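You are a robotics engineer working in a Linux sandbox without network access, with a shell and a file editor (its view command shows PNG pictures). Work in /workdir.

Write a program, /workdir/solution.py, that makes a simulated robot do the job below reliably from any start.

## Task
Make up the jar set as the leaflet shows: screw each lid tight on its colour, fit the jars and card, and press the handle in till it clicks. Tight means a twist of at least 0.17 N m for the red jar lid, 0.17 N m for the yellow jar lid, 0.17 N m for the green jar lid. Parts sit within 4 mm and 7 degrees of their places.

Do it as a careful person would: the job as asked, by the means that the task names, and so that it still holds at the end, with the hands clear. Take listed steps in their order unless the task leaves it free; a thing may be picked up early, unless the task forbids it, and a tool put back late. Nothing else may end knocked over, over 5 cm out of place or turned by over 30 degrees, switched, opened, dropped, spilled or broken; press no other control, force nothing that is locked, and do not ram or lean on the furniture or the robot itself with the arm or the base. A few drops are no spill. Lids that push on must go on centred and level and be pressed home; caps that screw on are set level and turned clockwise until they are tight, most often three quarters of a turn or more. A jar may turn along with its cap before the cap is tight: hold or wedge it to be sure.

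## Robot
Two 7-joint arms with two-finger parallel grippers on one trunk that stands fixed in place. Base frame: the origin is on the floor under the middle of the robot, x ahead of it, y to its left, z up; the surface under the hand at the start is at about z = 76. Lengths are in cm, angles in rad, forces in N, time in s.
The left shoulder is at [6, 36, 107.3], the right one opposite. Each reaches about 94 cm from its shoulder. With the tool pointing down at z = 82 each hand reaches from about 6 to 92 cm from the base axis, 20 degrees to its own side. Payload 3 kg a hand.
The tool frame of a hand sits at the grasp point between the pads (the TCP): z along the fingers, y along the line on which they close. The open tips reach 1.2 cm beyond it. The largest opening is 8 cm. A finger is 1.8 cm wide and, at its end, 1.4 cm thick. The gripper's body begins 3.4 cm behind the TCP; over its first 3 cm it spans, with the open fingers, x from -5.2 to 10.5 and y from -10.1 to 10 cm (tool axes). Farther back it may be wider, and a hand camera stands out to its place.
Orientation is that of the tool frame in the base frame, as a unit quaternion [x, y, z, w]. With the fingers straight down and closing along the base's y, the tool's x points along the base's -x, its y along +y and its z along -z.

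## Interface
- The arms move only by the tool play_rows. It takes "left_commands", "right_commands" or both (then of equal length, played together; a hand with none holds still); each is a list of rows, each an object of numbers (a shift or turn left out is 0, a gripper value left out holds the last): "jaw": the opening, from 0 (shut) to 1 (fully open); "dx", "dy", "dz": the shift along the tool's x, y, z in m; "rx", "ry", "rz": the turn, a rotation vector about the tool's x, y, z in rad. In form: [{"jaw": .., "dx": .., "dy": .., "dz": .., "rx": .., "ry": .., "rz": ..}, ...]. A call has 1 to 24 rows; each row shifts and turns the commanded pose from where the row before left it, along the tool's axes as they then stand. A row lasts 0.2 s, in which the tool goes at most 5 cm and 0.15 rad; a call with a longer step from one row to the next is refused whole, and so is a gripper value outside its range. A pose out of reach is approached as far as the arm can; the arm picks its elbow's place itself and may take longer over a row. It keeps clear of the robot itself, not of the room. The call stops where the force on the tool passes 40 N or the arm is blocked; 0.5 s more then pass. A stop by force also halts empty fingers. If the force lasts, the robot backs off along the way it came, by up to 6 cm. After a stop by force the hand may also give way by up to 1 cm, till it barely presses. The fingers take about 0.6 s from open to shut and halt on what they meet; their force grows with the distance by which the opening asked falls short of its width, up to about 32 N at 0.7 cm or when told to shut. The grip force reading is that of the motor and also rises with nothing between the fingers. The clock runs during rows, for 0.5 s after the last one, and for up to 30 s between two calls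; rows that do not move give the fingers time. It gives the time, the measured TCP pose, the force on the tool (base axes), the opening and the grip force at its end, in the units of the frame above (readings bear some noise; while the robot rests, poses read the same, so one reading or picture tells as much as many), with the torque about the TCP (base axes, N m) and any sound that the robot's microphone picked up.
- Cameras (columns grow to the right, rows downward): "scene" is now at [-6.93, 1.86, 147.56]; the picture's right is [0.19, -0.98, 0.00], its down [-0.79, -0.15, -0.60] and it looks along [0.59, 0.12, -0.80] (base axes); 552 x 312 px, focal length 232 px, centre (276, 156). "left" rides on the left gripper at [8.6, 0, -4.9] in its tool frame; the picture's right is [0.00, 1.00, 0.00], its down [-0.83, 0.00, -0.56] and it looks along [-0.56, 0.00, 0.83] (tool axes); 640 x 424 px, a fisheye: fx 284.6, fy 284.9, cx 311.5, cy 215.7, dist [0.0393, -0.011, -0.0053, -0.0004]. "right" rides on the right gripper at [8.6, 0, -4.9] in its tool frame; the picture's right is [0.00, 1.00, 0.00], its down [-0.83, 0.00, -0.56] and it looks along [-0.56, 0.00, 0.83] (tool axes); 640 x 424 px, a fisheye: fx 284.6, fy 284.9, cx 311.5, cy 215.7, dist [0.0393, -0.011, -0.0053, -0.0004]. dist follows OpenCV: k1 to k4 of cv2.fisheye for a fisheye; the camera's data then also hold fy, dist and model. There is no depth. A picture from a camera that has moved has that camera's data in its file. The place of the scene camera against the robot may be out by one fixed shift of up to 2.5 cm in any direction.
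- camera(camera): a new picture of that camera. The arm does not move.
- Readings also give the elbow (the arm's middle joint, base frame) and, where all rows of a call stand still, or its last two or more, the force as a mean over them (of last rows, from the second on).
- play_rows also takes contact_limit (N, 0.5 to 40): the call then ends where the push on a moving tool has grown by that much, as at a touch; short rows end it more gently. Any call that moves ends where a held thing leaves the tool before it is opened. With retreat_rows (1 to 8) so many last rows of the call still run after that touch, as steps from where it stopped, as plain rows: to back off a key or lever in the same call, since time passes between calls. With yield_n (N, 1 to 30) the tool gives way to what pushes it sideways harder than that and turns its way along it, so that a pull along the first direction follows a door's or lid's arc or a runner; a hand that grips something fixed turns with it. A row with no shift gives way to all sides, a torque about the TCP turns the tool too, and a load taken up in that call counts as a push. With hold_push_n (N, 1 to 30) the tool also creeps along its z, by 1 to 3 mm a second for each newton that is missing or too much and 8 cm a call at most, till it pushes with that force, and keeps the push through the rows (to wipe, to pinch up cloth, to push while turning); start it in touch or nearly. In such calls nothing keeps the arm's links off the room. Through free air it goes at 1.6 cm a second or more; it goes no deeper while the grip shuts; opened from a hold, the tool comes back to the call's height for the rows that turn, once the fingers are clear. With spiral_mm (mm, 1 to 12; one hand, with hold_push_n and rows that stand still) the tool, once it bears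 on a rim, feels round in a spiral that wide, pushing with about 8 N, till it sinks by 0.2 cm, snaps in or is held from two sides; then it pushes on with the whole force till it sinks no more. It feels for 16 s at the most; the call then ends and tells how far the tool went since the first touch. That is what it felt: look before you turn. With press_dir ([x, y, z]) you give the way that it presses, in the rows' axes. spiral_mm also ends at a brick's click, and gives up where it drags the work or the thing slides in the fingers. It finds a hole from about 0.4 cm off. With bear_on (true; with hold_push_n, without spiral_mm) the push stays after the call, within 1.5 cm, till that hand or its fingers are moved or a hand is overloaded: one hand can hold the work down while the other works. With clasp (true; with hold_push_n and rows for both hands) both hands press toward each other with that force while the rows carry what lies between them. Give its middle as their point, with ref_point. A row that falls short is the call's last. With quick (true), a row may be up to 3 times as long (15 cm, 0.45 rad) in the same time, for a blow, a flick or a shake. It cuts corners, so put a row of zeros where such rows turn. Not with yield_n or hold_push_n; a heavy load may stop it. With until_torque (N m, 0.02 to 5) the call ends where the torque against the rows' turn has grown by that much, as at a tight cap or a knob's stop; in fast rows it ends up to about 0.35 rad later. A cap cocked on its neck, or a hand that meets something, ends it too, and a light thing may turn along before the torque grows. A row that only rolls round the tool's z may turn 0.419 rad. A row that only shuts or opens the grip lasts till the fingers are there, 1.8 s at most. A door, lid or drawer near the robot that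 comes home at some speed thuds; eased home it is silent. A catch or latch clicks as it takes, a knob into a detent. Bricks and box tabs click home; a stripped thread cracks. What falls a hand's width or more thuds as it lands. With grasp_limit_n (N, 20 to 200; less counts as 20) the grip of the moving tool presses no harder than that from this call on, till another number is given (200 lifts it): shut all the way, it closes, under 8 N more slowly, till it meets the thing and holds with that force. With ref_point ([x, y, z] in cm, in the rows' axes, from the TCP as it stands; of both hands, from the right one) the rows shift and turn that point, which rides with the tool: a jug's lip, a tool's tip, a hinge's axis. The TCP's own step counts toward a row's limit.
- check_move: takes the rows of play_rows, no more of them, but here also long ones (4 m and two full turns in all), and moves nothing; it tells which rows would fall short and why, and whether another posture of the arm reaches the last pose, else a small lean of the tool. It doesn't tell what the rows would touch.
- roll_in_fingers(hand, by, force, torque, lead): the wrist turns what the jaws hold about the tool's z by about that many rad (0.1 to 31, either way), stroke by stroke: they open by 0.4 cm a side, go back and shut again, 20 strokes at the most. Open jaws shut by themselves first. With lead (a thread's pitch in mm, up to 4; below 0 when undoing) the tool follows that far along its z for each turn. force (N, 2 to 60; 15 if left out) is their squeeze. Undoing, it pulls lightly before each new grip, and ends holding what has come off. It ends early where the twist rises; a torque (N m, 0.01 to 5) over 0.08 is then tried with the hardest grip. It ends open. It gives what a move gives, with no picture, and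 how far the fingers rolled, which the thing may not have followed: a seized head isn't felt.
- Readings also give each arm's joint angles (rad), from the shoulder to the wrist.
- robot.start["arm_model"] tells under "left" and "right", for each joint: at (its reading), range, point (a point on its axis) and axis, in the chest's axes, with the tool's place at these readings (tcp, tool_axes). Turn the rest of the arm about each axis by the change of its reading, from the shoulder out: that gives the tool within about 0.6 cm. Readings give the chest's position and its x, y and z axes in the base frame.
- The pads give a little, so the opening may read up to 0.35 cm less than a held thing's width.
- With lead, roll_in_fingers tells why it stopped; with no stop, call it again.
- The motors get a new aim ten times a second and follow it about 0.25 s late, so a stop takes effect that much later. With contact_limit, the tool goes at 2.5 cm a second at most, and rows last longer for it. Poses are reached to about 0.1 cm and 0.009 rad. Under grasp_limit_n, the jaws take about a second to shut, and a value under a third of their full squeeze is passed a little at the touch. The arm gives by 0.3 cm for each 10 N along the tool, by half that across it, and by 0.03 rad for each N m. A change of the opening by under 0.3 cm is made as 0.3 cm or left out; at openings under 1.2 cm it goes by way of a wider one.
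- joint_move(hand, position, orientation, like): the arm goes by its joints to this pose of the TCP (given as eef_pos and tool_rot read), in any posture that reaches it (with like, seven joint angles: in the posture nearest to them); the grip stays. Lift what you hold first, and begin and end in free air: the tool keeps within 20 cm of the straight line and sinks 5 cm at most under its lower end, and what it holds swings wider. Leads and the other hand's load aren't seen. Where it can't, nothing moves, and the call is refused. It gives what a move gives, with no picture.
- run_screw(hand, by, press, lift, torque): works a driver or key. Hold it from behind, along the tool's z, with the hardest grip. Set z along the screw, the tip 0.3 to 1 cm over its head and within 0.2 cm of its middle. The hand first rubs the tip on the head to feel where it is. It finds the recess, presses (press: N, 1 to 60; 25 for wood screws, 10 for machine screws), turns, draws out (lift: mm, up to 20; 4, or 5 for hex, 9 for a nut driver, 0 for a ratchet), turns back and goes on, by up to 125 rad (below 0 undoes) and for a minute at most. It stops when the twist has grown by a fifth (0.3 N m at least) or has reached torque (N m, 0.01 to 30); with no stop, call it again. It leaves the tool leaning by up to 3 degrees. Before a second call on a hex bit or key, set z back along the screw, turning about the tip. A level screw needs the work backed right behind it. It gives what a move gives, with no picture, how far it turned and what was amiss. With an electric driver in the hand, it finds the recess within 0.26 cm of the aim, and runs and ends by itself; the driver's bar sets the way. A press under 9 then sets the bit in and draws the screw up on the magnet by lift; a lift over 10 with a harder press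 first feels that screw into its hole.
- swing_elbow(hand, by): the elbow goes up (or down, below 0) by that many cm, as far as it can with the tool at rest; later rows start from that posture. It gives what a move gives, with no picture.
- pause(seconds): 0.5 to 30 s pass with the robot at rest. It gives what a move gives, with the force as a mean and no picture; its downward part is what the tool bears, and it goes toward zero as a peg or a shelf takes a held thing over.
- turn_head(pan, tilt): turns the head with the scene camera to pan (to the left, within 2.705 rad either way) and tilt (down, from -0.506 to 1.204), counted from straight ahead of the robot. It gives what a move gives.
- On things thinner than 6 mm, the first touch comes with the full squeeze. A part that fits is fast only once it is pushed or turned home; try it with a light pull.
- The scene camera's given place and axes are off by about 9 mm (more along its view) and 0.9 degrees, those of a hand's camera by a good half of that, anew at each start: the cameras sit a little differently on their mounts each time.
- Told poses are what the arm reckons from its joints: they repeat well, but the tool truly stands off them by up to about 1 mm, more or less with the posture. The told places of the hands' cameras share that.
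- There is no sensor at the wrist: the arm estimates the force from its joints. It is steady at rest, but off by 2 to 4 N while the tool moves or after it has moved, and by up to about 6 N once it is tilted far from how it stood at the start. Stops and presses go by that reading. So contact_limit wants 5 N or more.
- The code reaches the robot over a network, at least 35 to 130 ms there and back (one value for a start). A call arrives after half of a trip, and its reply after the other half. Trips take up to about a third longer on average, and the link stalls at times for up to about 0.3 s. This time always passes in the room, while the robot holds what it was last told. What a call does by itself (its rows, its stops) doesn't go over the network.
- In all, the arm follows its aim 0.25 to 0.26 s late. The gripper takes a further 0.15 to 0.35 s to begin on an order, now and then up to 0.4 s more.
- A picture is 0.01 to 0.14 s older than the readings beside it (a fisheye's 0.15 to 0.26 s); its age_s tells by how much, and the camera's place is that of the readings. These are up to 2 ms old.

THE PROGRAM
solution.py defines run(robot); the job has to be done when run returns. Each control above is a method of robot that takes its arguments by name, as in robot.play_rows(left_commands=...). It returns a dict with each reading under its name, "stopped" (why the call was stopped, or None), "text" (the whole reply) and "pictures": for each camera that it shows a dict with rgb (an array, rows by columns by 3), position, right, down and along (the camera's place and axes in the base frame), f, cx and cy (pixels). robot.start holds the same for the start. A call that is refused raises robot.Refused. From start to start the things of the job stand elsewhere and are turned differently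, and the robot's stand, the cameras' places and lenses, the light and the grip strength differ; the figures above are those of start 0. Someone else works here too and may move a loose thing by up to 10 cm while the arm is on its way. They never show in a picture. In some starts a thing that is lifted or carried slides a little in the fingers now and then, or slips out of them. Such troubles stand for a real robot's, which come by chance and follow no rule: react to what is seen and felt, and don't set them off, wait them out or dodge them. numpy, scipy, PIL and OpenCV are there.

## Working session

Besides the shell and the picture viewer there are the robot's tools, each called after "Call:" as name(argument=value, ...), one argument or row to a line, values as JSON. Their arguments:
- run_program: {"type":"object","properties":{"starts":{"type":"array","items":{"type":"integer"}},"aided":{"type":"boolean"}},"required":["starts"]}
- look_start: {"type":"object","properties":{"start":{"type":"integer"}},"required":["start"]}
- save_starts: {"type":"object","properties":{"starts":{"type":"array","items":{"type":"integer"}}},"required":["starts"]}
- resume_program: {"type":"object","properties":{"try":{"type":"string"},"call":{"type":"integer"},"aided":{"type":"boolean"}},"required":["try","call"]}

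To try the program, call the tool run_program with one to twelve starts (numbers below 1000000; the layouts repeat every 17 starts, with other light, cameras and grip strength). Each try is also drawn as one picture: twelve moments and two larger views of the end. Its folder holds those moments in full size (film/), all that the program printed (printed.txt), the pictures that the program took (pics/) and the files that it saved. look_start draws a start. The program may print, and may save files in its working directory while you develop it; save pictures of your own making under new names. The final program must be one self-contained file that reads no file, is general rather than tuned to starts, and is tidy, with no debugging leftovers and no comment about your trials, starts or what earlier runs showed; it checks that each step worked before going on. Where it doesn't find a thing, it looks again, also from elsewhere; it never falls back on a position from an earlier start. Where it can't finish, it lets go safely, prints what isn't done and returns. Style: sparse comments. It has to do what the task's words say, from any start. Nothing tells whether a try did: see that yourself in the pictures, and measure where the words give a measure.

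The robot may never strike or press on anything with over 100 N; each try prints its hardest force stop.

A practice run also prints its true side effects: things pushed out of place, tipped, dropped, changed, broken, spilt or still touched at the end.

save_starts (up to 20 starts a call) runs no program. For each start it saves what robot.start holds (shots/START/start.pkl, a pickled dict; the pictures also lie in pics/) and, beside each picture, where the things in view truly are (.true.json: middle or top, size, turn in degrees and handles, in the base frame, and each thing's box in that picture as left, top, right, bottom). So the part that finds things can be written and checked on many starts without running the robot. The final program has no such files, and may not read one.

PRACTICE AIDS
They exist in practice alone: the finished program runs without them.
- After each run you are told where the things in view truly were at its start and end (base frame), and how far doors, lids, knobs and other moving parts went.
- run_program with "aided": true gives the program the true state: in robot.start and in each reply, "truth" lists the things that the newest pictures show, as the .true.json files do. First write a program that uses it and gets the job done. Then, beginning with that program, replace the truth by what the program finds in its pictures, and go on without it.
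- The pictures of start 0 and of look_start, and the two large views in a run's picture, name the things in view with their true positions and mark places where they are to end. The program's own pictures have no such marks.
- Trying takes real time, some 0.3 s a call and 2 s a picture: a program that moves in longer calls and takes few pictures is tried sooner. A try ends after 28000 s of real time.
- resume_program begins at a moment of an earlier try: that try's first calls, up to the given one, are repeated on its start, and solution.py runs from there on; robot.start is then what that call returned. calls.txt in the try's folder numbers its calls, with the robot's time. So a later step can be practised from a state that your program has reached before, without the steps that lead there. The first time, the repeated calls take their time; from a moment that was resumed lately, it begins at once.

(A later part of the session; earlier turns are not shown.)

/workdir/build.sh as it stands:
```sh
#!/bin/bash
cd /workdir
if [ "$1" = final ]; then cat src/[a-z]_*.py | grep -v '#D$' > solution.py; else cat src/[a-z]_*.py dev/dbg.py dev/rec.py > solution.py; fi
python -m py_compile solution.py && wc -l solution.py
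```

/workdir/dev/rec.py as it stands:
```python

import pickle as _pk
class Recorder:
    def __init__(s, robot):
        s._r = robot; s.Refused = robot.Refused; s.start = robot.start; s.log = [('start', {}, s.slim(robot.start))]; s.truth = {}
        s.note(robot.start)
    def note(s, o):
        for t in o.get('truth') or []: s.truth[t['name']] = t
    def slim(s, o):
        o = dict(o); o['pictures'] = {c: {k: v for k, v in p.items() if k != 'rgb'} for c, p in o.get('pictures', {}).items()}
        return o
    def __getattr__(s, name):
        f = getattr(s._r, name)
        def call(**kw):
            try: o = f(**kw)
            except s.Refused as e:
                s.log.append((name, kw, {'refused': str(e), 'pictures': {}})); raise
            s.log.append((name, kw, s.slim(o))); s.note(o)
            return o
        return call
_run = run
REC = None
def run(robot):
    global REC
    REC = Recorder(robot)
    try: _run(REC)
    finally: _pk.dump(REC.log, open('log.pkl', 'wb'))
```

```bash
cd /workdir && cat src/c_vision.py
```

```text
# ---------------------------------------------------------------- vision

HUES = {'red': (-28, 7), 'dark wood': (8, 24), 'wood': (12, 34), 'yellow': (39, 80), 'green': (105, 172),
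        'blue': (185, 235)}
PLANAR, STANDING = (1, 1, 0, 0, 0, 1), (1, 1, 0.3, 0, 0, 1)
LEANING, FREE = (1, 1, 0.5, 1, 1, 0.5), (1, 1, 1, 1, 1, 1)
RANDOM = np.random.default_rng(0)


def ramp(value, low, high):
    return np.clip((value - low) / (high - low), 0, 1)


def sample(image, uv):
    table = uv.reshape(-1, 2).astype(np.float32)
    padded = np.zeros((-(-len(table) // 1024) * 1024, 2), np.float32)
    padded[:len(table)] = table
    values = cv2.remap(image, padded.reshape(-1, 1024, 2), None, cv2.INTER_LINEAR, borderMode=cv2.BORDER_REPLICATE)
    return values.reshape(len(padded), -1)[:len(table)].reshape(uv.shape[:-1] + image.shape[2:])


def camera_pose(picture):
    pose = shift(*picture['position'])
    pose[:3, :3] = Rotation.from_matrix(np.stack([picture[k] for k in ('right', 'down', 'along')], 1)).as_matrix()
    return pose


class View:
    """A picture, the place of its camera and the parts of the hand that stand in its way."""

    def __init__(self, picture, told, seat=np.eye(4), tool=None, width=0.0):
        self.rgb = cv2.GaussianBlur(picture['rgb'].astype(np.float32), (0, 0), 0.7)
        self.told, self.tool, self.width = told, tool, width
        self.focal = np.array([picture['f'], picture.get('fy', picture['f'])])
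        self.centre = np.array([picture['cx'], picture['cy']])
        self.dist = picture.get('dist')
        self.reseat(seat)

    def reseat(self, seat):
        """Set how far the camera truly sits from its told place."""
        self.pose, self.maps = self.told @ seat, {}
        self.clear = self.clear_pixels(Solid() if self.tool is None else (PALM + fingers(self.width)).at(self.tool))

    @property
    def eye(self):
        return self.pose[:3, 3]

    def radius(self, angle):
        if self.dist is None:
            return np.tan(np.minimum(angle, 1.5))
        return angle * (1 + np.minimum(angle, 1.3) ** 2 * np.polyval(self.dist[::-1], np.minimum(angle, 1.3) ** 2))

    def project(self, points, pose=None):
        local = moved(inv(self.pose if pose is None else pose), points)
        off = np.hypot(local[..., 0], local[..., 1]) + 1e-9
        scale = self.radius(np.arctan2(off, local[..., 2])) / off
        return local[..., :2] * scale[..., None] * self.focal + self.centre

    def clear_pixels(self, blinds):
        height, width = self.rgb.shape[:2]
        pixels = np.stack(np.meshgrid(np.arange(2, width, 4), np.arange(2, height, 4)), -1)
        flat_uv = (pixels - self.centre) / self.focal
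        off = np.linalg.norm(flat_uv, axis=-1) + 1e-9
        angles = np.linspace(0, 1.3, 200)
        angle = np.interp(off, self.radius(angles), angles)
        rays = np.dstack([flat_uv * (np.sin(angle) / off)[..., None], np.cos(angle)])
        blind = blinds.hides(self.eye, moved(self.pose, 30 * rays.reshape(-1, 3)), 0.08).reshape(off.shape)
        if self.dist is not None:
            blind |= off * self.focal[0] > 0.475 * width
        clear = cv2.resize(np.float32(~blind), (width, height), interpolation=cv2.INTER_NEAREST)
        clear[:3] = clear[-3:] = clear[:, :3] = clear[:, -3:] = 0
        return clear

    def riding(self, other):
        """This picture as if taken from the other's place, with nothing masked: for what rides on the hand."""
        view = copy.copy(self)
        view.pose, view.clear, view.maps = other.pose, np.ones_like(self.clear), {}
        return view

    def balance(self, board):
        """Take the board for white."""
        uv = self.project(moved(board, grid(np.linspace(-13, 13, 27), np.linspace(-35, 35, 50), (0,))))
        pixels = sample(self.rgb, uv)[sample(self.clear, uv) > 0.99]
        if len(pixels) < 40:
            pixels = self.rgb[self.clear > 0][::50]
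        pixels = pixels[(pixels.min(1) > 0.6 * pixels.max(1)) & (pixels.max(1) >= np.percentile(pixels.max(1), 25))]
        self.rgb *= 150 / (np.median(pixels, 0) if len(pixels) else self.rgb.mean((0, 1)))
        return self

    def colour(self, name):
        if name not in self.maps:
            hue, saturation, value = cv2.split(cv2.cvtColor(self.rgb / 150, cv2.COLOR_RGB2HSV))
            if name == 'pale':
                found = ramp(self.rgb.min(-1), 45, 110)
            else:
                low, high = HUES[name]
                found = ramp(-np.abs(wrap(hue - (low + high) / 2)), (low - high) / 2 - 3, (low - high) / 2 + 2)
                found *= ramp(saturation, 0.12, 0.26) * ramp(value, 0.08, 0.2)
            self.maps[name] = found.astype(np.float32) * self.clear
        return self.maps[name]


def likeness(shape, poses, views, others=None):
    """How well the colours in the views agree with the shape at each of the poses."""
    total = np.zeros(len(poses))
    sided = {}
    for points, colour, weight, facing in shape.probes:
        hits, seen = np.zeros(len(poses)), np.zeros(len(poses))
        placed = moved(poses, points)
        for view in views:
            uv = view.project(placed)
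            count = 1.0
            if facing is not None:
                way = view.eye - placed.mean(1)
                count = ramp(np.sum(turned(poses, facing[None])[:, 0] * way, 1) / np.linalg.norm(way, axis=1), 0.2, 0.6)
            shown = 1.0 if others is None else ~others.hides(view.eye, placed.reshape(-1, 3)).reshape(uv.shape[:2])
            hits += count * (shown * sample(view.colour(colour), uv)).mean(1)
            seen += count * (shown * sample(view.clear, uv)).mean(1)
        if facing is None:
            total += weight * hits / (seen + 0.05)
        else:
            sided[weight] = sided.get(weight, 0) + np.array([hits, seen])
    return total + sum(weight * hits / (seen + 0.1) for weight, (hits, seen) in sided.items())


def about(pose, middle, steps):
    """The pose, shifted and turned about the given point of it by each of the steps."""
    pivot = shift(*moved(pose, middle))
    return pivot @ motion(steps) @ inv(pivot) @ pose


def slid(pose, middle, x, y, turn):
    """Poses along a level slide that also turns the thing about the given point of it."""
    return about(pose, middle, np.linspace(0, 1, 13)[:, None] * (x, y, 0, 0, 0, turn))


def climb(score, spread, count=200, rounds=4):
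    """A random search, narrowed round by round; gives the best step and its score."""
    best, spread = np.zeros(len(spread)), np.array(spread, float)
    for _ in range(rounds):
        steps = best + spread * RANDOM.standard_normal((count, len(spread)))
        steps[0] = best
        scores = score(steps)
        order = np.argsort(-scores)[:count // 12]
        best, spread = steps[order[0]], 0.7 * steps[order].std(0) + 0.15 * spread
    return best, scores.max()


class Edges:
    """The contrast across the edges of a shape in one view, within reach cm of where they should lie."""

    STEPS = np.linspace(-1, 1, 41)

    def __init__(self, shape, pose, view, reach, others):
        ends = moved(pose, shape.edges)
        points = ends[:, :1] + np.linspace(0.1, 0.9, 7)[:, None] * (ends[:, 1:] - ends[:, :1])
        uv = view.project(points)
        way = view.eye - points[:, 3]
        distance = np.linalg.norm(way, axis=1)
        along = uv[:, -1] - uv[:, 0]
        length = np.linalg.norm(along, axis=1)
        facing = np.sum(turned(pose, shape.facing) * way, 1) / distance
        keep = (length > 2) & (sample(view.clear, uv).min(1) > 0.99) & ((facing > 0.25) | ~shape.facing.any(1))
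        for solid, grow in ((shape.solid.at(pose), -0.04), (others, 0.1)):
            keep[keep] = ~solid.hides(view.eye, points[keep, ::3].reshape(-1, 3), grow).reshape(-1, 3).any(1)
        self.view, self.index, self.count = view, np.flatnonzero(keep), int(keep.sum())
        self.points, self.uv = points[keep, 3], uv[keep, 3]
        self.normal = along[keep][:, ::-1] * (1, -1) / length[keep, None]
        self.scale = view.focal[0] / distance[keep]
        self.span = np.maximum(reach * self.scale, 2.5)
        self.contrast = np.zeros((self.count, len(self.STEPS)))
        if self.count:
            across = self.normal[:, None, None]
            lines = uv[keep, None] + (self.span[:, None] * self.STEPS)[..., None, None] * across
            slope = (sample(view.rgb, lines + 0.6 * across) - sample(view.rgb, lines - 0.6 * across)).mean(2)
            paler = np.maximum(slope @ (0.2, 0.3, 0.9), 0)
            self.contrast = np.where(shape.labelled[keep, None], paler, np.linalg.norm(slope, axis=-1))
        self.weight = np.minimum(np.sqrt(length[keep] / 12), 1)

    def offsets(self, uv):
        return np.sum((uv - self.uv) * self.normal, -1)


def agree(edges, slopes, spread, pull=None, search=True):
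    """The step that lays most edges on contrast, and how near each edge then comes to it.

    slopes gives each edge's shift in pixels for one spread of each unknown; pull is the way back
    to where the unknowns were expected, in the same units.
    """
    contrast, span, scale, weight = (np.concatenate([getattr(e, k) for e in edges])
                                     for k in ('contrast', 'span', 'scale', 'weight'))
    rows, last = np.arange(len(span)), len(Edges.STEPS) - 1
    pull = np.zeros(slopes.shape[1]) if pull is None else pull
    votes = contrast / (contrast.max(1, keepdims=True) + 6)
    step = np.zeros(slopes.shape[1])
    if search:
        smooth = cv2.GaussianBlur(votes ** 2, (7, 1), 1.2) * weight[:, None]
        smooth[:, [0, last]] = smooth.mean(1, keepdims=True)

        def score(steps):
            column = np.clip(np.rint((steps @ slopes.T / span + 1) * last / 2), 0, last).astype(int)
            return smooth[rows, column].sum(1) - 0.15 * np.sum((steps - pull) ** 2, 1)
        step, _ = climb(score, spread, 1200, 6)
    before, here, after = contrast[:, :-2], contrast[:, 1:-1], contrast[:, 2:]
    peaks = (here >= before) & (here > after) & (here > 2.5)
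    fine = 0.5 * (before - after) / np.minimum(before - 2 * here + after, -1e-6)
    places = (Edges.STEPS[1:-1] + np.clip(fine, -0.5, 0.5) * 2 / last) * span[:, None]
    noise = 0.35 + 0.02 * scale
    for window in (3.0, 2.0, 1.5, 1.5, 1.2, 1.2):
        miss = (places - (slopes @ step)[:, None]) / noise[:, None]
        claim = peaks * votes[:, 1:-1] * np.exp(-0.5 * (miss / window) ** 2)
        pick = claim.argmax(1)
        trust = claim[rows, pick] * weight / noise ** 2
        normal = slopes.T @ (slopes * trust[:, None]) + np.eye(len(step))
        step = np.linalg.solve(normal, slopes.T @ (trust * places[rows, pick]) + pull)
    return step, (claim[rows, pick] > 0.12) & (np.abs(miss[rows, pick]) < 1.5)


class Fit:
    """Where a thing was seen, and the share of its visible edges that bore this out."""

    def __init__(self, pose, count=0, visible=0):
        self.pose, self.count, self.visible = pose, count, visible
        self.share, self.looks = count / max(visible, 1), 0.0

    def sure(self):
        return self.count >= 8 and self.looks > 0.3 and self.share + 0.4 * self.looks > 0.7

    def merit(self):
        return self.looks * self.share * self.count / (self.count + 20)


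def fit(shape, pose, views, free=PLANAR, reach=0.6, turn=6.0, others=Solid(), axes=np.eye(4)):
    """Move the pose, along and about the free ones of the axes, until its edges lie on the pictures'."""
    units = np.diag(np.multiply(free, [reach] * 3 + [math.radians(turn)] * 3))[np.nonzero(free)]
    units = turned(axes, units.reshape(-1, 3)).reshape(-1, 6)
    gone = np.zeros(len(units))
    for narrow in (1.0, 0.4, 0.2):
        edges = [Edges(shape, pose, view, 1.6 * reach * narrow + 0.1, others) for view in views]
        if sum(e.count for e in edges) < 6:
            return Fit(pose)
        nudges = about(pose, shape.middle, 0.01 * units) @ inv(pose)
        slopes = np.concatenate([100 * e.offsets(e.view.project(moved(nudges, e.points))).T for e in edges])
        step, good = agree(edges, slopes, np.full(len(units), 0.6 * narrow), -gone, narrow > 0.3)
        pose = about(pose, shape.middle, step @ units)
        gone += step
    return Fit(pose, int(good.sum()), len(good))


def ground(board, points):
    """The height of what a small thing rests on at these places."""
    beyond = (np.abs(moved(inv(board), points)[..., :2]) - BOARD_HALF).max(-1)
    return BOARD_TOP - 0.9 * ramp(beyond, 0, 4)


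def settle(shape, pose, views, others):
    """Fit a thing that stands somewhere: level on the board or the cloth if it nearly is, else as it leans."""
    seen = fit(shape, pose, views, FREE, 0.6, 8, others)
    up = seen.pose[2, :3]
    axis = np.eye(3)[np.abs(up).argmax()] * np.sign(up[np.abs(up).argmax()])
    lean = np.cross(seen.pose[:3, :3] @ axis, (0, 0, 1))
    if np.linalg.norm(lean) > 0.1:
        return seen
    level = about(seen.pose, shape.middle, np.append(np.zeros(3), lean))
    foot = moved(level, shape.middle)[2] - np.abs(axis) @ shape.bulk.halves[0]
    floor = min((TABLE, BOARD_TOP), key=lambda z: abs(z - foot))
    if abs(floor - foot) > 0.45:
        return seen
    standing, resting = (fit(shape, shift(z=floor - foot) @ level, views, free, 0.25, 3, others)
                         for free in (STANDING, PLANAR))
    return resting if standing.count >= 0.85 * seen.count else seen


def showing(colour, points, views):
    """The share of the views in which each point has the colour."""
    uvs = [view.project(points) for view in views]
    votes = sum(sample(view.colour(colour), uv) for view, uv in zip(views, uvs))
    return votes / (sum(sample(view.clear, uv) for view, uv in zip(views, uvs)) + 0.3)


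def resting_poses(shape, views, spots, attitudes):
    """The shape in each of the attitudes, at the spots that show its colour."""
    points, colour = shape.probes[0][:2]
    votes = showing(colour, spots + (0, 0, np.median(moved(attitudes[0], points)[:, 2])), views)
    spots = spots[np.argsort(-votes)[:min(np.sum(votes > 0.25), 15000 // len(attitudes), 450)]]
    return (motion(np.hstack([spots, np.zeros_like(spots)]))[:, None] @ attitudes).reshape(-1, 4, 4)


def handle_poses(views, spots, others):
    """A fallen handle may lie any way: guess from triples of wooden points, two for its bar and one for a post."""
    points = (spots[:, None] + grid((0, 0.5), (0, 0.5), np.arange(0.8, 14, 0.7))).reshape(-1, 3)
    points = points[showing('dark wood', points, views) > 0.65]
    points = points[~Solid(others.frames, others.halves + 0.6).holds(points)]
    if not len(points):
        return np.zeros((0, 4, 4))
    a, b, c = RANDOM.choice(points, (3, 60000))
    length = np.linalg.norm(b - a, axis=1, keepdims=True)
    along = (b - a) / np.maximum(length, 1)
    ahead = np.sum((c - a) * along, 1, keepdims=True)
    up = a + ahead * along - c
    drop = np.linalg.norm(up, axis=1, keepdims=True)
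    up /= np.maximum(drop, 1)
    poses = np.tile(np.eye(4), (len(a), 1, 1))
    poses[:, :3] = np.stack([along, np.cross(up, along), up, a + (ahead - 11.05) * along - 12.1 * up], -1)
    return poses[((length > 7) & (length < ahead + 1) & (ahead < 23) & (drop > 4) & (drop < 12.5))[:, 0]][:15000]


def find(shape, views, poses, others):
    """The best match for the shape near one of the poses, or None."""
    if not len(poses):
        return None
    scores, best = likeness(shape, poses, views), None
    for _ in range(4):
        pose = poses[scores.argmax()]
        if scores.max() < 0.2 or best and scores.max() < 0.6 * best.looks:
            break
        turn = np.abs(rotvec(inv(pose) @ poses)).max(1)
        scores[(apart(poses, pose) < 3) & (turn < 0.5)] = 0
        step, _ = climb(lambda steps: likeness(shape, about(pose, shape.middle, steps), views)
                        - 0.3 * np.sum(steps[:, 3:5] ** 2, 1), (0.5, 0.5, 0.15, 0.06, 0.06, 0.08))
        seen = settle(shape, about(pose, shape.middle, step), views, others)
        seen.looks = likeness(shape, seen.pose[None], views)[0]
        if seen.sure() and (not best or seen.merit() > best.merit()):
            best = seen
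    return best


def wrong_way_up(jar, views):
    """A jar's outline fits it either way up, but its labels have their large word just above the middle."""
    total = 0.0
    for view, side in itertools.product(views, jar @ attitudes(360, 90)):
        lines = moved(side, grid(np.linspace(-0.9, 0.9, 15), (-2.6,), (LABEL_MIDDLE - 0.22, LABEL_MIDDLE + 0.22)))
        way, uv = view.eye - lines.mean(0), view.project(lines)
        if -side[:3, 1] @ way > 0.3 * np.linalg.norm(way) and sample(view.clear, uv).min() > 0.99:
            gap, word = sample(view.rgb, uv).reshape(-1, 2, 3).mean((0, 2))
            total += (word - gap) / (word + gap) * np.linalg.norm(uv[1] - uv[0])
    return total > 0


def hollowness(lid, view):
    """A lid that is upside down shows a bright rim round a shaded wall, where an upright one is evenly lit."""
    uv = view.project(moved(lid, np.array([ring(radius, LID_HEIGHT, 36) for radius in np.linspace(1.8, 2.4, 7)])))
    light = sample(view.rgb, uv).max(-1)[:, sample(view.clear, uv).min(0) > 0.99]
    rises = 1 - np.minimum.accumulate(light) / (light + 1)
    return np.median(rises.max(0)) if light.size else 0.0


def attitudes(period, step, pose=np.eye(4)):
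    return np.array([spin('z', yaw) @ pose for yaw in np.arange(0, period, step)])


def rough_board(views):
    """The board is the patch that lacks the blue of the cloth round it."""
    inside = grid(np.linspace(-13, 13, 6), np.linspace(-35, 35, 12), (0,))
    outside = np.vstack([grid(np.linspace(-13, 13, 9), (-39, 39), (-0.9,)),
                         grid((-16.5,), np.linspace(-35, 35, 18), (-0.9,)),
                         grid((15.7,), np.linspace(-35, 35, 8), (-0.9,))])
    blues = [cv2.GaussianBlur((v.rgb[..., 2] - v.rgb[..., 0]) / (v.rgb.sum(-1) + 30), (0, 0), 1.5) for v in views]

    def score(poses):
        total = 0
        for points, sign in ((outside, 1), (inside, -1)):
            uvs = [view.project(moved(poses, points)) for view in views]
            seen = [sample(view.clear, uv) for view, uv in zip(views, uvs)]
            blue = sum(s * np.clip(sample(b, uv), -0.1, 0.2) for s, b, uv in zip(seen, blues, uvs))
            total += sign * (blue / (sum(seen) + 0.1)).mean(1)
        return total
    places = grid(np.arange(35, 95, 1.5), np.arange(-35, 50, 1.5), (BOARD_TOP,))
    poses = motion(np.hstack([places, np.zeros_like(places)]))
    pose = poses[score(poses).argmax()]
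    step, _ = climb(lambda steps: score(about(pose, np.zeros(3), steps)), (1, 1, 0, 0, 0, 0.04))
    return about(pose, np.zeros(3), step)


def seat_by_pads(views):
    """A first guess at the camera's seat on its mount, from where the finger pads appear."""
    first = views[0]
    shape, riding = pads(first.width), [view.riding(first) for view in views]
    held = inv(first.pose) @ first.tool
    step, _ = climb(lambda steps: likeness(shape, first.pose @ motion(steps) @ held, riding),
                    (0.5, 0.5, 1.2, 0, 0, 0), 1500, 5)
    seen = fit(shape, first.pose @ motion(step) @ held, riding, (1, 1, 1, 0, 0, 0), 0.25)
    seat = inv(first.told) @ first.tool @ inv(seen.pose) @ first.pose
    for view in views:
        view.reseat(seat)


def calibrate(groups, things):
    """Refine the seat of each group's camera on the finger pads and on things, which are (shape, pose) pairs.

    Each view may be a little off on its own, as the arm's reckoning is.
    """
    seat_units = np.array([0.35, 0.35, 0.7, 0.007, 0.007, 0.007])
    sway_units = np.array([0.07] * 3 + [0.0012] * 3)
    place_units = np.array([1.0, 1.0, 0.03, 0.001, 0.001, 0.03])
    views = [(g, view) for g, group in enumerate(groups) for view in group]
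    guess = np.zeros((len(groups) + len(views) + len(things), 6))
    seats, sways, places = np.split(guess, [len(groups), len(groups) + len(views)])
    for g, view in views:
        seat = inv(view.told) @ view.pose
        seats[g] = np.append(seat[:3, 3], rotvec(seat)) / seat_units
    for reach in (0.9, 0.5, 0.3, 0.2):
        placed = [(shape, about(pose, shape.middle, place * place_units))
                  for (shape, pose), place in zip(things, places)]
        edges, slopes = [], []
        for v, (g, view) in enumerate(views):
            view.pose = view.told @ motion(seats[g] * seat_units)
            seen = [Edges(pads(view.width), view.tool, view.riding(view), 0.15, Solid())]
            seen[0].weight *= 4
            view.pose = view.pose @ motion(sways[v] * sway_units)
            for shape, pose in placed:
                others = sum((s.bulk.at(p) for s, p in placed if s not in (shape, BOARD)), Solid())
                seen.append(Edges(shape, pose, view, reach, others))
            for t, e in enumerate(seen, -1):
                slope = np.zeros((e.count,) + guess.shape)
                nudged = e.view.pose @ motion(0.01 * np.diag(seat_units))
                slope[:, g] = 100 * e.offsets(view.project(e.points, nudged)).T
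                if t >= 0:
                    shape, pose = placed[t]
                    nudges = about(pose, shape.middle, 0.01 * np.diag(place_units)) @ inv(pose)
                    slope[:, len(groups) + v] = slope[:, g] * sway_units / seat_units
                    slope[:, t - len(things)] = 100 * e.offsets(view.project(moved(nudges, e.points))).T
                slopes.append(slope.reshape(e.count, guess.size))
            edges += seen
        guess += agree(edges, np.concatenate(slopes), None, -guess.ravel(), False)[0].reshape(-1, 6)
    for g, view in views:
        view.reseat(motion(seats[g] * seat_units))
    return motion(seats * seat_units)
```

Call:
resume_program(
  try="025_start115",
  call=421,
  aided=true,
)

```text
start 115: the program ran to its end; ended at 1366 s after 424 calls; force stops 0; side effects: none; picture: runs/048_start115/film.png
truly, at the start (base frame, cm): wooden jar carrier middle [63.6, 6.0, 78.4], turned -90.0 degrees; red sweet jar middle [72.2, 22.8, 80.5], turned 105.0 degrees; yellow sweet jar middle [52.4, 4.4, 80.5], turned 157.0 degrees; green sweet jar middle [44.1, 25.7, 80.2], turned -77.0 degrees; whale card middle [70.0, -15.0, 79.7], turned -90.0 degrees; red jar lid middle [44.1, 0.0, 77.3], turned -133.0 degrees; yellow jar lid middle [47.5, 13.7, 77.7], turned 39.0 degrees; green jar lid middle [49.0, -8.1, 77.7], turned 7.0 degrees; carrying handle middle [61.5, -26.5, 83.8], turned 0.0 degrees; handle holder middle [61.5, -26.5, 77.9], turned 0.0 degrees; beige work board middle [60.5, 6.0, 76.4], turned -90.0 degrees; slotted block middle [70.0, -15.0, 77.7], turned -90.0 degrees
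truly, at the end (base frame, cm): wooden jar carrier middle [63.8, 5.9, 78.4], turned -93.0 degrees; red sweet jar middle [65.1, 12.4, 81.3], turned 82.0 degrees; yellow sweet jar middle [64.8, 5.9, 81.3], turned 175.0 degrees; green sweet jar middle [64.3, -0.8, 81.3], turned -96.0 degrees; whale card middle [60.4, 6.1, 80.0], turned -93.0 degrees; red jar lid middle [65.1, 12.4, 84.5], turned 128.0 degrees; yellow jar lid middle [64.8, 5.9, 84.5], turned -37.0 degrees; green jar lid middle [64.3, -0.8, 84.5], turned -67.0 degrees; carrying handle middle [64.7, 5.8, 84.1], turned 87.0 degrees; handle holder middle [61.6, -26.6, 77.9], turned 0.0 degrees
[44] HELD card 0 True
[128] HELD card 1 True
[234] RESULT card True
[251] HELD handle 0 True
[303] HELD handle 1 True
[356] HELD handle 2 True
[422] RESULT handle True
```

```bash
cd /workdir && ./build.sh
```

```text
1927 solution.py
```

Call:
run_program(
  starts=[1025,2001,2002,2003,2004,2005,2006,2007,2008,2009,2010,2011],
  aided=true,
)

```text
start 1025: the program ran to its end; ended at 865 s after 568 calls; force stops 0; side effects: none; picture: runs/049_start1025/film.png
truly, at the start (base frame, cm): wooden jar carrier middle [69.9, 16.9, 78.4], turned -5.0 degrees; red sweet jar middle [60.9, 58.8, 78.5], turned -156.0 degrees; yellow sweet jar middle [62.8, 29.3, 80.5], turned 36.0 degrees; green sweet jar middle [76.9, 34.2, 80.5], turned -138.0 degrees; whale card middle [80.0, -5.0, 79.7], turned -90.0 degrees; red jar lid middle [60.0, 5.4, 77.7], turned 175.0 degrees; yellow jar lid middle [68.9, 0.0, 77.7], turned 36.0 degrees; green jar lid middle [54.5, -8.4, 77.4], turned 35.0 degrees; carrying handle middle [71.5, -16.5, 83.8], turned 0.0 degrees; handle holder middle [71.5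, -16.5, 77.9], turned 0.0 degrees; beige work board middle [70.5, 16.0, 76.4], turned -90.0 degrees; slotted block middle [80.0, -5.0, 77.7], turned -90.0 degrees
truly, at the end (base frame, cm): wooden jar carrier middle [67.5, 13.0, 78.4], turned 12.0 degrees; red sweet jar middle [60.8, 12.4, 81.3], turned 100.0 degrees; yellow sweet jar middle [67.2, 13.9, 81.3], turned 100.0 degrees; green sweet jar middle [73.7, 15.3, 81.3], turned -170.0 degrees; whale card middle [68.2, 9.5, 80.0], turned 12.0 degrees; red jar lid middle [60.8, 12.4, 84.5], turned 119.0 degrees; yellow jar lid middle [67.2, 13.9, 84.5], turned -15.0 degrees; green jar lid middle [73.7, 15.3, 84.5], turned -9.0 degrees; carrying handle middle [67.3, 13.9, 84.1], turned 12.0 degrees
truly, parts that move: lower blank right front tab turns from 90 (shut) to 0 (open) degrees: -0 at the start, -0 to -0 on the way, -0 at the end; upper blank right front tab turns from 90 (shut) to 0 (open) degrees: -0 at the start, -0 to -0 on the way, -0 at the end
[101] green jar: it slipped from the fingers
[338] green lid: it was hemmed in
[363] green lid: it was hemmed in
[568] The set is made up.

start 2001: the program ran to its end; ended at 684 s after 467 calls; force stops 0; side effects: none; picture: runs/049_start2001/film.png
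truly, at the start (base frame, cm): wooden jar carrier middle [57.8, 3.4, 78.4], turned -90.0 degrees; red sweet jar middle [45.4, 37.8, 80.5], turned -172.0 degrees; yellow sweet jar middle [59.7, 22.3, 80.5], turned 63.0 degrees; green sweet jar middle [42.0, 30.3, 80.5], turned 81.0 degrees; whale card middle [64.2, -17.6, 79.7], turned -90.0 degrees; red jar lid middle [52.1, -21.4, 77.7], turned -160.0 degrees; yellow jar lid middle [41.6, -12.5, 77.7], turned 92.0 degrees; green jar lid middle [46.3, -1.9, 77.7], turned 96.0 degrees; carrying handle middle [55.7, -29.1, 83.8], turned 0.0 degrees; handle holder middle [55.7, -29.1, 77.9], turned 0.0 degrees; beige work board middle [54.7, 3.4, 76.4], turned -90.0 degrees; slotted block middle [64.2, -17.6, 77.7], turned -90.0 degrees; leaflet middle [82.3, 2.9, 89.3], turned -87.0 degrees; gift with a red bow middle [81.0, 35.7, 85.9], turned -89.0 degrees; maroon gift middle [81.1, 35.9, 79.2], turned -90.0 degrees
truly, at the end (base frame, cm): wooden jar carrier middle [57.8, 3.4, 78.4], turned -92.0 degrees; red sweet jar middle [59.0, 9.9, 81.3], turned 175.0 degrees; yellow sweet jar middle [58.7, 3.3, 81.3], turned 85.0 degrees; green sweet jar middle [58.4, -3.3, 81.3], turned 84.0 degrees; whale card middle [54.1, 3.5, 80.0], turned -92.0 degrees; red jar lid middle [59.0, 9.9, 84.5], turned 148.0 degrees; yellow jar lid middle [58.7, 3.3, 84.5], turned 25.0 degrees; green jar lid middle [58.4, -3.3, 84.5], turned 2.0 degrees; carrying handle middle [58.7, 3.3, 84.1], turned 88.0 degrees; handle holder middle [55.8, -29.1, 77.9], turned 0.0 degrees
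[291] green lid: it was hemmed in
[467] The set is made up.

start 2002: the program ran to its end; ended at 720 s after 485 calls; force stops 0; side effects: none; picture: runs/049_start2002/film.png
truly, at the start (base frame, cm): wooden jar carrier middle [63.6, 6.0, 78.4], turned -90.0 degrees; red sweet jar middle [72.2, 22.8, 80.5], turned 105.0 degrees; yellow sweet jar middle [52.4, 4.4, 80.5], turned 157.0 degrees; green sweet jar middle [44.1, 25.7, 80.2], turned -77.0 degrees; whale card middle [70.0, -15.0, 79.7], turned -90.0 degrees; red jar lid middle [44.1, 0.0, 77.3], turned -133.0 degrees; yellow jar lid middle [47.5, 13.7, 77.7], turned 39.0 degrees; green jar lid middle [49.0, -8.1, 77.7], turned 7.0 degrees; carrying handle middle [61.5, -26.5, 83.8], turned 0.0 degrees; beige work board middle [60.5, 6.0, 76.4], turned -90.0 degrees; handle holder middle [61.5, -26.5, 77.9], turned 0.0 degrees; slotted block middle [70.0, -15.0, 77.7], turned -90.0 degrees; gift with a red bow middle [86.0, 35.7, 85.9], turned -89.0 degrees
truly, at the end (base frame, cm): wooden jar carrier middle [62.9, 6.1, 78.4], turned -117.0 degrees; red sweet jar middle [66.8, 11.6, 81.3], turned 61.0 degrees; yellow sweet jar middle [63.7, 5.8, 81.3], turned 151.0 degrees; green sweet jar middle [60.8, -0.2, 81.3], turned -120.0 degrees; whale card middle [59.9, 7.8, 80.0], turned -117.0 degrees; red jar lid middle [66.8, 11.6, 84.5], turned 106.0 degrees; yellow jar lid middle [63.7, 5.8, 84.5], turned -55.0 degrees; green jar lid middle [60.8, -0.2, 84.5], turned -81.0 degrees; carrying handle middle [63.8, 5.7, 84.1], turned 63.0 degrees; handle holder middle [61.5, -26.6, 77.9], turned 0.0 degrees
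[436] card: it does not sit in its place
[485] The set is made up.

start 2003: the program ran to its end; ended at 841 s after 553 calls; force stops 0; side effects: none; picture: runs/049_start2003/film.png
truly, at the start (base frame, cm): wooden jar carrier middle [45.7, 18.9, 78.4], turned 89.0 degrees; red sweet jar middle [63.9, 32.6, 80.5], turned 160.0 degrees; yellow sweet jar middle [66.6, 22.4, 80.5], turned 116.0 degrees; green sweet jar middle [67.8, 48.8, 80.5], turned -69.0 degrees; whale card middle [70.0, -5.0, 79.7], turned -90.0 degrees; red jar lid middle [59.6, 11.7, 77.7], turned 18.0 degrees; yellow jar lid middle [56.5, 4.2, 77.7], turned -80.0 degrees; green jar lid middle [53.0, -6.0, 77.7], turned -118.0 degrees; carrying handle middle [61.5, -16.5, 83.8], turned 0.0 degrees; handle holder middle [61.5, -16.5, 77.9], turned 0.0 degrees; beige work board middle [60.5, 16.0, 76.4], turned -90.0 degrees; gift with a red bow middle [86.0, 45.7, 85.9], turned -89.0 degrees; slotted block middle [70.0, -5.0, 77.7], turned -90.0 degrees; leaflet middle [88.0, 12.4, 89.3], turned -91.0 degrees; maroon gift middle [86.1, 45.9, 79.2], turned -91.0 degrees
truly, at the end (base frame, cm): wooden jar carrier middle [55.8, 38.6, 78.4], turned 73.0 degrees; red sweet jar middle [52.9, 32.6, 81.3], turned 159.0 degrees; yellow sweet jar middle [54.9, 38.9, 81.3], turned 70.0 degrees; green sweet jar middle [56.8, 45.1, 81.3], turned 160.0 degrees; whale card middle [59.2, 37.6, 80.0], turned 73.0 degrees; red jar lid middle [52.9, 32.6, 84.5], turned -65.0 degrees; yellow jar lid middle [54.9, 38.9, 84.5], turned -142.0 degrees; green jar lid middle [56.8, 45.1, 84.5], turned -177.0 degrees; carrying handle middle [54.9, 38.9, 84.1], turned 73.0 degrees
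truly, parts that move: upper blank right front tab turns from 90 (shut) to 0 (open) degrees: -0 at the start, -0 to -0 on the way, -0 at the end
[336] green lid: it was hemmed in
[359] green lid: it was hemmed in
[553] The set is made up.

start 2004: the program ran to its end; ended at 677 s after 470 calls; force stops 0; side effects: none; picture: runs/049_start2004/film.png
truly, at the start (base frame, cm): wooden jar carrier middle [60.8, 14.6, 78.4], turned 24.0 degrees; red sweet jar middle [47.1, 42.0, 80.5], turned -132.0 degrees; yellow sweet jar middle [55.6, 31.9, 80.5], turned 39.0 degrees; green sweet jar middle [65.9, 52.0, 80.5], turned -179.0 degrees; whale card middle [70.4, -4.8, 79.7], turned -90.0 degrees; red jar lid middle [53.4, -7.3, 77.7], turned -90.0 degrees; yellow jar lid middle [61.4, -3.8, 77.7], turned -90.0 degrees; green jar lid middle [45.1, -1.8, 77.4], turned 122.0 degrees; carrying handle middle [61.9, -16.3, 83.8], turned 0.0 degrees; beige work board middle [60.9, 16.2, 76.4], turned -90.0 degrees; handle holder middle [61.9, -16.3, 77.9], turned 0.0 degrees; slotted block middle [70.4, -4.8, 77.7], turned -90.0 degrees
truly, at the end (base frame, cm): wooden jar carrier middle [61.0, 14.6, 78.4], turned 20.0 degrees; red sweet jar middle [54.4, 13.1, 81.3], turned -162.0 degrees; yellow sweet jar middle [60.6, 15.4, 81.3], turned 17.0 degrees; green sweet jar middle [66.8, 17.7, 81.3], turned -161.0 degrees; whale card middle [62.1, 11.3, 80.0], turned 20.0 degrees; red jar lid middle [54.4, 13.1, 84.5], turned -178.0 degrees; yellow jar lid middle [60.6, 15.4, 84.5], turned -153.0 degrees; green jar lid middle [66.8, 17.7, 84.5], turned 78.0 degrees; carrying handle middle [60.6, 15.5, 84.1], turned 20.0 degrees
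truly, parts that move: upper blank right front tab turns from 90 (shut) to 0 (open) degrees: -0 at the start, -0 to -0 on the way, -0 at the end; upper blank right wall turns from 90 (shut) to 0 (open) degrees: 0 at the start, 0 to 0 on the way, 0 at the end; lower blank right front tab turns from 90 (shut) to 0 (open) degrees: -0 at the start, -0 to -0 on the way, -0 at the end
[294] green lid: it was hemmed in
[470] The set is made up.

start 2005: the program ran to its end; ended at 183 s after 100 calls; force stops 0; side effects: none; picture: runs/049_start2005/film.png
truly, at the start (base frame, cm): wooden jar carrier middle [66.9, 8.0, 78.4], turned -175.0 degrees; red sweet jar middle [55.2, 46.0, 80.5], turned -81.0 degrees; yellow sweet jar middle [74.1, 45.6, 80.5], turned 55.0 degrees; green sweet jar middle [66.6, 49.1, 80.5], turned -180.0 degrees; whale card middle [75.2, -8.7, 79.7], turned -90.0 degrees; red jar lid middle [49.4, 2.4, 77.3], turned 71.0 degrees; yellow jar lid middle [58.6, 18.1, 77.7], turned -123.0 degrees; green jar lid middle [54.1, -5.6, 77.7], turned -64.0 degrees; carrying handle middle [66.7, -20.2, 83.8], turned 0.0 degrees; handle holder middle [66.7, -20.2, 77.9], turned 0.0 degrees; slotted block middle [75.2, -8.7, 77.7], turned -90.0 degrees; beige work board middle [65.7, 12.3, 76.4], turned -90.0 degrees; gift with a red bow middle [91.0, 40.7, 85.9], turned -89.0 degrees; leaflet middle [91.7, 4.6, 89.3], turned -91.0 degrees
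truly, at the end (base frame, cm): wooden jar carrier middle [67.0, 7.9, 78.4], turned -175.0 degrees; red sweet jar middle [73.6, 7.5, 81.3], turned -175.0 degrees; yellow sweet jar middle [67.1, 7.0, 81.3], turned 95.0 degrees; green sweet jar middle [60.5, 6.4, 81.3], turned -175.0 degrees; whale card middle [75.2, -8.7, 79.7], turned -90.0 degrees; red jar lid middle [49.4, 2.4, 77.3], turned 71.0 degrees; yellow jar lid middle [58.6, 18.1, 77.7], turned -123.0 degrees; green jar lid middle [54.1, -5.6, 77.7], turned -64.0 degrees; carrying handle middle [66.7, -20.2, 83.8], turned 0.0 degrees
truly, parts that move: upper blank right front tab turns from 90 (shut) to 0 (open) degrees: -0 at the start, -0 to -0 on the way, -0 at the end; upper blank right wall turns from 90 (shut) to 0 (open) degrees: 0 at the start, 0 to 0 on the way, 0 at the end; lower blank right front tab turns from 90 (shut) to 0 (open) degrees: -0 at the start, -0 to -0 on the way, -0 at the end; upper blank front wall turns from 90 (shut) to 0 (open) degrees: 0 at the start, 0 to 0 on the way, 0 at the end
[98] red lid: there is no room to slide it
[98] red lid: there is no room to slide it
[98] red lid: there is no room to slide it
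[98] red lid: there is no room to slide it
[98] red lid: there is no room to slide it
[98] red lid: there is no room to slide it
[98] red lid: there is no room to slide it
[98] red lid: there is no room to slide it
[98] red lid: there is no room to slide it
[98] red lid: there is no room to slide it
[98] red lid: there is no room to slide it
[98] red lid: there is no room to slide it
[100] Not done: red lid, yellow lid, green lid, card, handle

start 2006: the program ran to its end; ended at 786 s after 532 calls; force stops 0; side effects: none; picture: runs/049_start2006/film.png
truly, at the start (base frame, cm): wooden jar carrier middle [53.3, 7.9, 78.4], turned -90.0 degrees; red sweet jar middle [52.3, 28.0, 80.5], turned -107.0 degrees; yellow sweet jar middle [42.7, 1.1, 80.5], turned 119.0 degrees; green sweet jar middle [36.5, 39.6, 80.5], turned -97.0 degrees; whale card middle [59.8, -13.1, 79.7], turned -90.0 degrees; red jar lid middle [52.0, -12.6, 77.7], turned 91.0 degrees; yellow jar lid middle [41.6, 9.5, 77.7], turned 118.0 degrees; green jar lid middle [34.5, -5.5, 77.4], turned 179.0 degrees; carrying handle middle [51.3, -24.6, 83.8], turned 0.0 degrees; handle holder middle [51.3, -24.6, 77.9], turned 0.0 degrees; slotted block middle [59.8, -13.1, 77.7], turned -90.0 degrees; gift with a red bow middle [76.0, 35.7, 85.9], turned -89.0 degrees; beige work board middle [50.3, 7.9, 76.4], turned -90.0 degrees; maroon gift middle [76.1, 35.9, 79.2], turned -91.0 degrees; leaflet middle [76.5, -0.9, 89.3], turned -89.0 degrees
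truly, at the end (base frame, cm): wooden jar carrier middle [53.3, 8.1, 78.4], turned -91.0 degrees; red sweet jar middle [54.4, 14.6, 81.3], turned -94.0 degrees; yellow sweet jar middle [54.3, 8.1, 81.3], turned 87.0 degrees; green sweet jar middle [54.2, 1.4, 81.3], turned 177.0 degrees; whale card middle [49.7, 8.2, 80.0], turned -91.0 degrees; red jar lid middle [54.4, 14.6, 84.5], turned 5.0 degrees; yellow jar lid middle [54.3, 8.1, 84.5], turned 36.0 degrees; green jar lid middle [54.2, 1.4, 84.5], turned 87.0 degrees; carrying handle middle [54.3, 8.1, 84.1], turned 89.0 degrees; handle holder middle [51.3, -24.6, 77.9], turned 0.0 degrees
[104] red lid: it was hemmed in
[225] yellow lid: it was hemmed in
[348] green lid: it was hemmed in
[532] The set is made up.

start 2007: the program ran to its end; ended at 809 s after 538 calls; force stops 0; side effects: none; picture: runs/049_start2007/film.png
truly, at the start (base frame, cm): wooden jar carrier middle [67.8, 21.8, 78.4], turned -178.0 degrees; red sweet jar middle [80.7, 44.9, 80.5], turned 110.0 degrees; yellow sweet jar middle [72.0, 4.4, 80.5], turned 155.0 degrees; green sweet jar middle [82.1, 34.8, 80.5], turned -31.0 degrees; whale card middle [80.0, -10.0, 79.7], turned -90.0 degrees; red jar lid middle [55.1, -13.2, 77.5], turned 148.0 degrees; yellow jar lid middle [58.2, -1.1, 77.7], turned -179.0 degrees; green jar lid middle [54.5, 10.2, 77.4], turned -57.0 degrees; carrying handle middle [71.5, -21.5, 83.8], turned 0.0 degrees; handle holder middle [71.5, -21.5, 77.9], turned 0.0 degrees; beige work board middle [70.5, 11.0, 76.4], turned -90.0 degrees; slotted block middle [80.0, -10.0, 77.7], turned -90.0 degrees
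truly, at the end (base frame, cm): wooden jar carrier middle [66.9, 9.5, 78.4], turned -136.0 degrees; red sweet jar middle [72.3, 13.4, 81.3], turned 133.0 degrees; yellow sweet jar middle [67.5, 8.9, 81.3], turned -132.0 degrees; green sweet jar middle [62.8, 4.3, 81.3], turned 42.0 degrees; whale card middle [64.5, 12.1, 80.0], turned -136.0 degrees; red jar lid middle [72.3, 13.4, 84.5], turned -154.0 degrees; yellow jar lid middle [67.5, 8.8, 84.5], turned 169.0 degrees; green jar lid middle [62.8, 4.3, 84.5], turned -89.0 degrees; carrying handle middle [67.5, 8.8, 84.1], turned 44.0 degrees
truly, parts that move: upper blank right front tab turns from 90 (shut) to 0 (open) degrees: -0 at the start, -0 to -0 on the way, -0 at the end; upper blank right wall turns from 90 (shut) to 0 (open) degrees: 0 at the start, 0 to 0 on the way, 0 at the end
[104] red lid: it was hemmed in
[329] green lid: it was hemmed in
[538] The set is made up.

start 2008: the program ran to its end; ended at 718 s after 493 calls; force stops 0; side effects: none; picture: runs/049_start2008/film.png
truly, at the start (base frame, cm): wooden jar carrier middle [68.7, 9.3, 78.4], turned -90.0 degrees; red sweet jar middle [66.9, 33.0, 80.5], turned -155.0 degrees; yellow sweet jar middle [52.9, 27.6, 80.5], turned -63.0 degrees; green sweet jar middle [76.5, 33.9, 80.5], turned -63.0 degrees; whale card middle [75.1, -11.7, 79.7], turned -90.0 degrees; red jar lid middle [57.1, 3.5, 77.7], turned -50.0 degrees; yellow jar lid middle [49.4, 2.7, 77.3], turned -6.0 degrees; green jar lid middle [50.3, -14.9, 77.5], turned -86.0 degrees; carrying handle middle [66.6, -23.2, 83.8], turned 0.0 degrees; handle holder middle [66.6, -23.2, 77.9], turned 0.0 degrees; beige work board middle [65.6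, 9.3, 76.4], turned -90.0 degrees; gift with a red bow middle [91.0, 40.7, 85.9], turned -89.0 degrees; slotted block middle [75.1, -11.7, 77.7], turned -90.0 degrees; leaflet middle [91.8, 4.8, 89.3], turned -89.0 degrees; maroon gift middle [91.1, 40.9, 79.2], turned -90.0 degrees
truly, at the end (base frame, cm): wooden jar carrier middle [68.7, 9.2, 78.4], turned -95.0 degrees; red sweet jar middle [70.2, 15.7, 81.3], turned 173.0 degrees; yellow sweet jar middle [69.6, 9.1, 81.3], turned -97.0 degrees; green sweet jar middle [69.0, 2.5, 81.3], turned 173.0 degrees; whale card middle [65.2, 9.5, 80.0], turned -95.0 degrees; red jar lid middle [70.2, 15.7, 84.5], turned -169.0 degrees; yellow jar lid middle [69.6, 9.1, 84.5], turned -100.0 degrees; green jar lid middle [69.0, 2.5, 84.5], turned 156.0 degrees; carrying handle middle [69.6, 9.1, 84.1], turned 85.0 degrees
[35] red jar: the red jar is not where it was seen
[310] green lid: it was hemmed in
[493] The set is made up.

start 2009: the program ran to its end; ended at 640 s after 455 calls; force stops 0; side effects: none; picture: runs/049_start2009/film.png
truly, at the start (base frame, cm): wooden jar carrier middle [46.0, 17.8, 78.4], turned 167.0 degrees; red sweet jar middle [37.4, 40.8, 80.5], turned 87.0 degrees; yellow sweet jar middle [42.4, 33.2, 80.5], turned 75.0 degrees; green sweet jar middle [57.9, 40.2, 80.5], turned 50.0 degrees; whale card middle [59.1, -3.7, 79.7], turned -90.0 degrees; red jar lid middle [34.3, 1.4, 77.5], turned 42.0 degrees; yellow jar lid middle [55.7, 29.3, 77.7], turned 32.0 degrees; green jar lid middle [46.7, -0.2, 77.7], turned -101.0 degrees; carrying handle middle [50.5, -15.1, 83.8], turned 0.0 degrees; handle holder middle [50.5, -15.1, 77.9], turned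 0.0 degrees; gift with a red bow middle [76.0, 45.7, 85.9], turned -89.0 degrees; slotted block middle [59.1, -3.7, 77.7], turned -90.0 degrees; maroon gift middle [76.1, 45.9, 79.2], turned -90.0 degrees; beige work board middle [49.8, 17.4, 76.4], turned -90.0 degrees; leaflet middle [76.3, 11.7, 89.3], turned -89.0 degrees
truly, at the end (base frame, cm): wooden jar carrier middle [46.2, 17.7, 78.4], turned 165.0 degrees; red sweet jar middle [52.3, 15.1, 81.3], turned 73.0 degrees; yellow sweet jar middle [46.0, 16.7, 81.3], turned 73.0 degrees; green sweet jar middle [39.6, 18.5, 81.3], turned -17.0 degrees; whale card middle [47.2, 21.0, 80.0], turned 165.0 degrees; red jar lid middle [52.3, 15.1, 84.5], turned -2.0 degrees; yellow jar lid middle [46.0, 16.7, 84.5], turned -68.0 degrees; green jar lid middle [39.6, 18.5, 84.5], turned -174.0 degrees; carrying handle middle [46.0, 16.7, 84.1], turned -15.0 degrees; beige work board middle [49.9, 17.3, 76.4], turned -90.0 degrees
truly, parts that move: upper blank right front tab turns from 90 (shut) to 0 (open) degrees: -0 at the start, -0 to -0 on the way, -0 at the end
[455] The set is made up.

start 2010: the program ran to its end; ended at 1356 s after 784 calls; force stops 0; side effects: none; picture: runs/049_start2010/film.png
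truly, at the start (base frame, cm): wooden jar carrier middle [68.1, 15.6, 78.4], turned -89.0 degrees; red sweet jar middle [64.4, 45.6, 80.5], turned 16.0 degrees; yellow sweet jar middle [52.0, 9.7, 80.5], turned 101.0 degrees; green sweet jar middle [53.6, 25.9, 80.5], turned 74.0 degrees; whale card middle [74.9, -5.2, 79.7], turned -89.0 degrees; red jar lid middle [53.4, -9.0, 77.7], turned 98.0 degrees; yellow jar lid middle [68.5, -1.9, 77.7], turned 13.0 degrees; green jar lid middle [59.2, -1.4, 77.7], turned -71.0 degrees; carrying handle middle [66.6, -16.9, 83.8], turned 1.0 degrees; beige work board middle [65.0, 15.6, 76.4], turned -89.0 degrees; handle holder middle [66.6, -16.9, 77.9], turned 1.0 degrees; slotted block middle [74.9, -5.2, 77.7], turned -89.0 degrees
truly, at the end (base frame, cm): wooden jar carrier middle [66.7, 16.5, 78.4], turned -102.0 degrees; red sweet jar middle [69.0, 22.7, 81.3], turned -14.0 degrees; yellow sweet jar middle [67.6, 16.3, 81.3], turned 76.0 degrees; green sweet jar middle [66.3, 9.8, 81.3], turned 76.0 degrees; whale card middle [63.1, 17.3, 80.0], turned -102.0 degrees; red jar lid middle [69.0, 22.7, 84.5], turned 58.0 degrees; yellow jar lid middle [67.6, 16.3, 84.5], turned -90.0 degrees; green jar lid middle [66.3, 9.8, 84.5], turned -147.0 degrees; carrying handle middle [67.6, 16.3, 84.1], turned 78.0 degrees
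truly, parts that move: upper blank right front tab turns from 90 (shut) to 0 (open) degrees: -0 at the start, -0 to -0 on the way, -0 at the end
[100] red lid: the fingers came down on nothing
[128] red lid: it was hemmed in
[154] red lid: it was hemmed in
[182] red lid: it was hemmed in
[208] red lid: it was hemmed in
[236] red lid: it was hemmed in
[262] red lid: it was hemmed in
[290] red lid: it was hemmed in
[316] red lid: it was hemmed in
[344] red lid: it was hemmed in
[370] red lid: it was hemmed in
[504] yellow lid: it was hemmed in
[784] The set is made up.

start 2011: the program ran to its end; ended at 780 s after 541 calls; force stops 0; side effects: none; picture: runs/049_start2011/film.png
truly, at the start (base frame, cm): wooden jar carrier middle [69.9, 16.9, 78.4], turned -5.0 degrees; red sweet jar middle [60.9, 58.8, 78.5], turned -156.0 degrees; yellow sweet jar middle [62.8, 29.3, 80.5], turned 36.0 degrees; green sweet jar middle [76.9, 34.2, 80.5], turned -138.0 degrees; whale card middle [80.0, -5.0, 79.7], turned -90.0 degrees; red jar lid middle [60.0, 5.4, 77.7], turned 175.0 degrees; yellow jar lid middle [68.9, 0.0, 77.7], turned 36.0 degrees; green jar lid middle [54.5, -8.4, 77.4], turned 35.0 degrees; carrying handle middle [71.5, -16.5, 83.8], turned 0.0 degrees; handle holder middle [71.5, -16.5, 77.9], turned 0.0 degrees; beige work board middle [70.5, 16.0, 76.4], turned -90.0 degrees; slotted block middle [80.0, -5.0, 77.7], turned -90.0 degrees
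truly, at the end (base frame, cm): wooden jar carrier middle [67.0, 13.0, 78.4], turned -17.0 degrees; red sweet jar middle [60.9, 15.9, 81.3], turned 71.0 degrees; yellow sweet jar middle [67.2, 14.0, 81.3], turned -17.0 degrees; green sweet jar middle [73.6, 12.0, 81.3], turned 160.0 degrees; whale card middle [65.9, 9.6, 80.0], turned -17.0 degrees; red jar lid middle [60.9, 15.9, 84.5], turned 171.0 degrees; yellow jar lid middle [67.2, 14.0, 84.5], turned -48.0 degrees; green jar lid middle [73.6, 12.0, 84.5], turned -33.0 degrees; carrying handle middle [67.3, 13.9, 84.1], turned -17.0 degrees
truly, parts that move: upper blank right front tab turns from 90 (shut) to 0 (open) degrees: -0 at the start, -0 to -0 on the way, -0 at the end
[75] yellow jar: the yellow jar is not where it was seen
[541] The set is made up.
```

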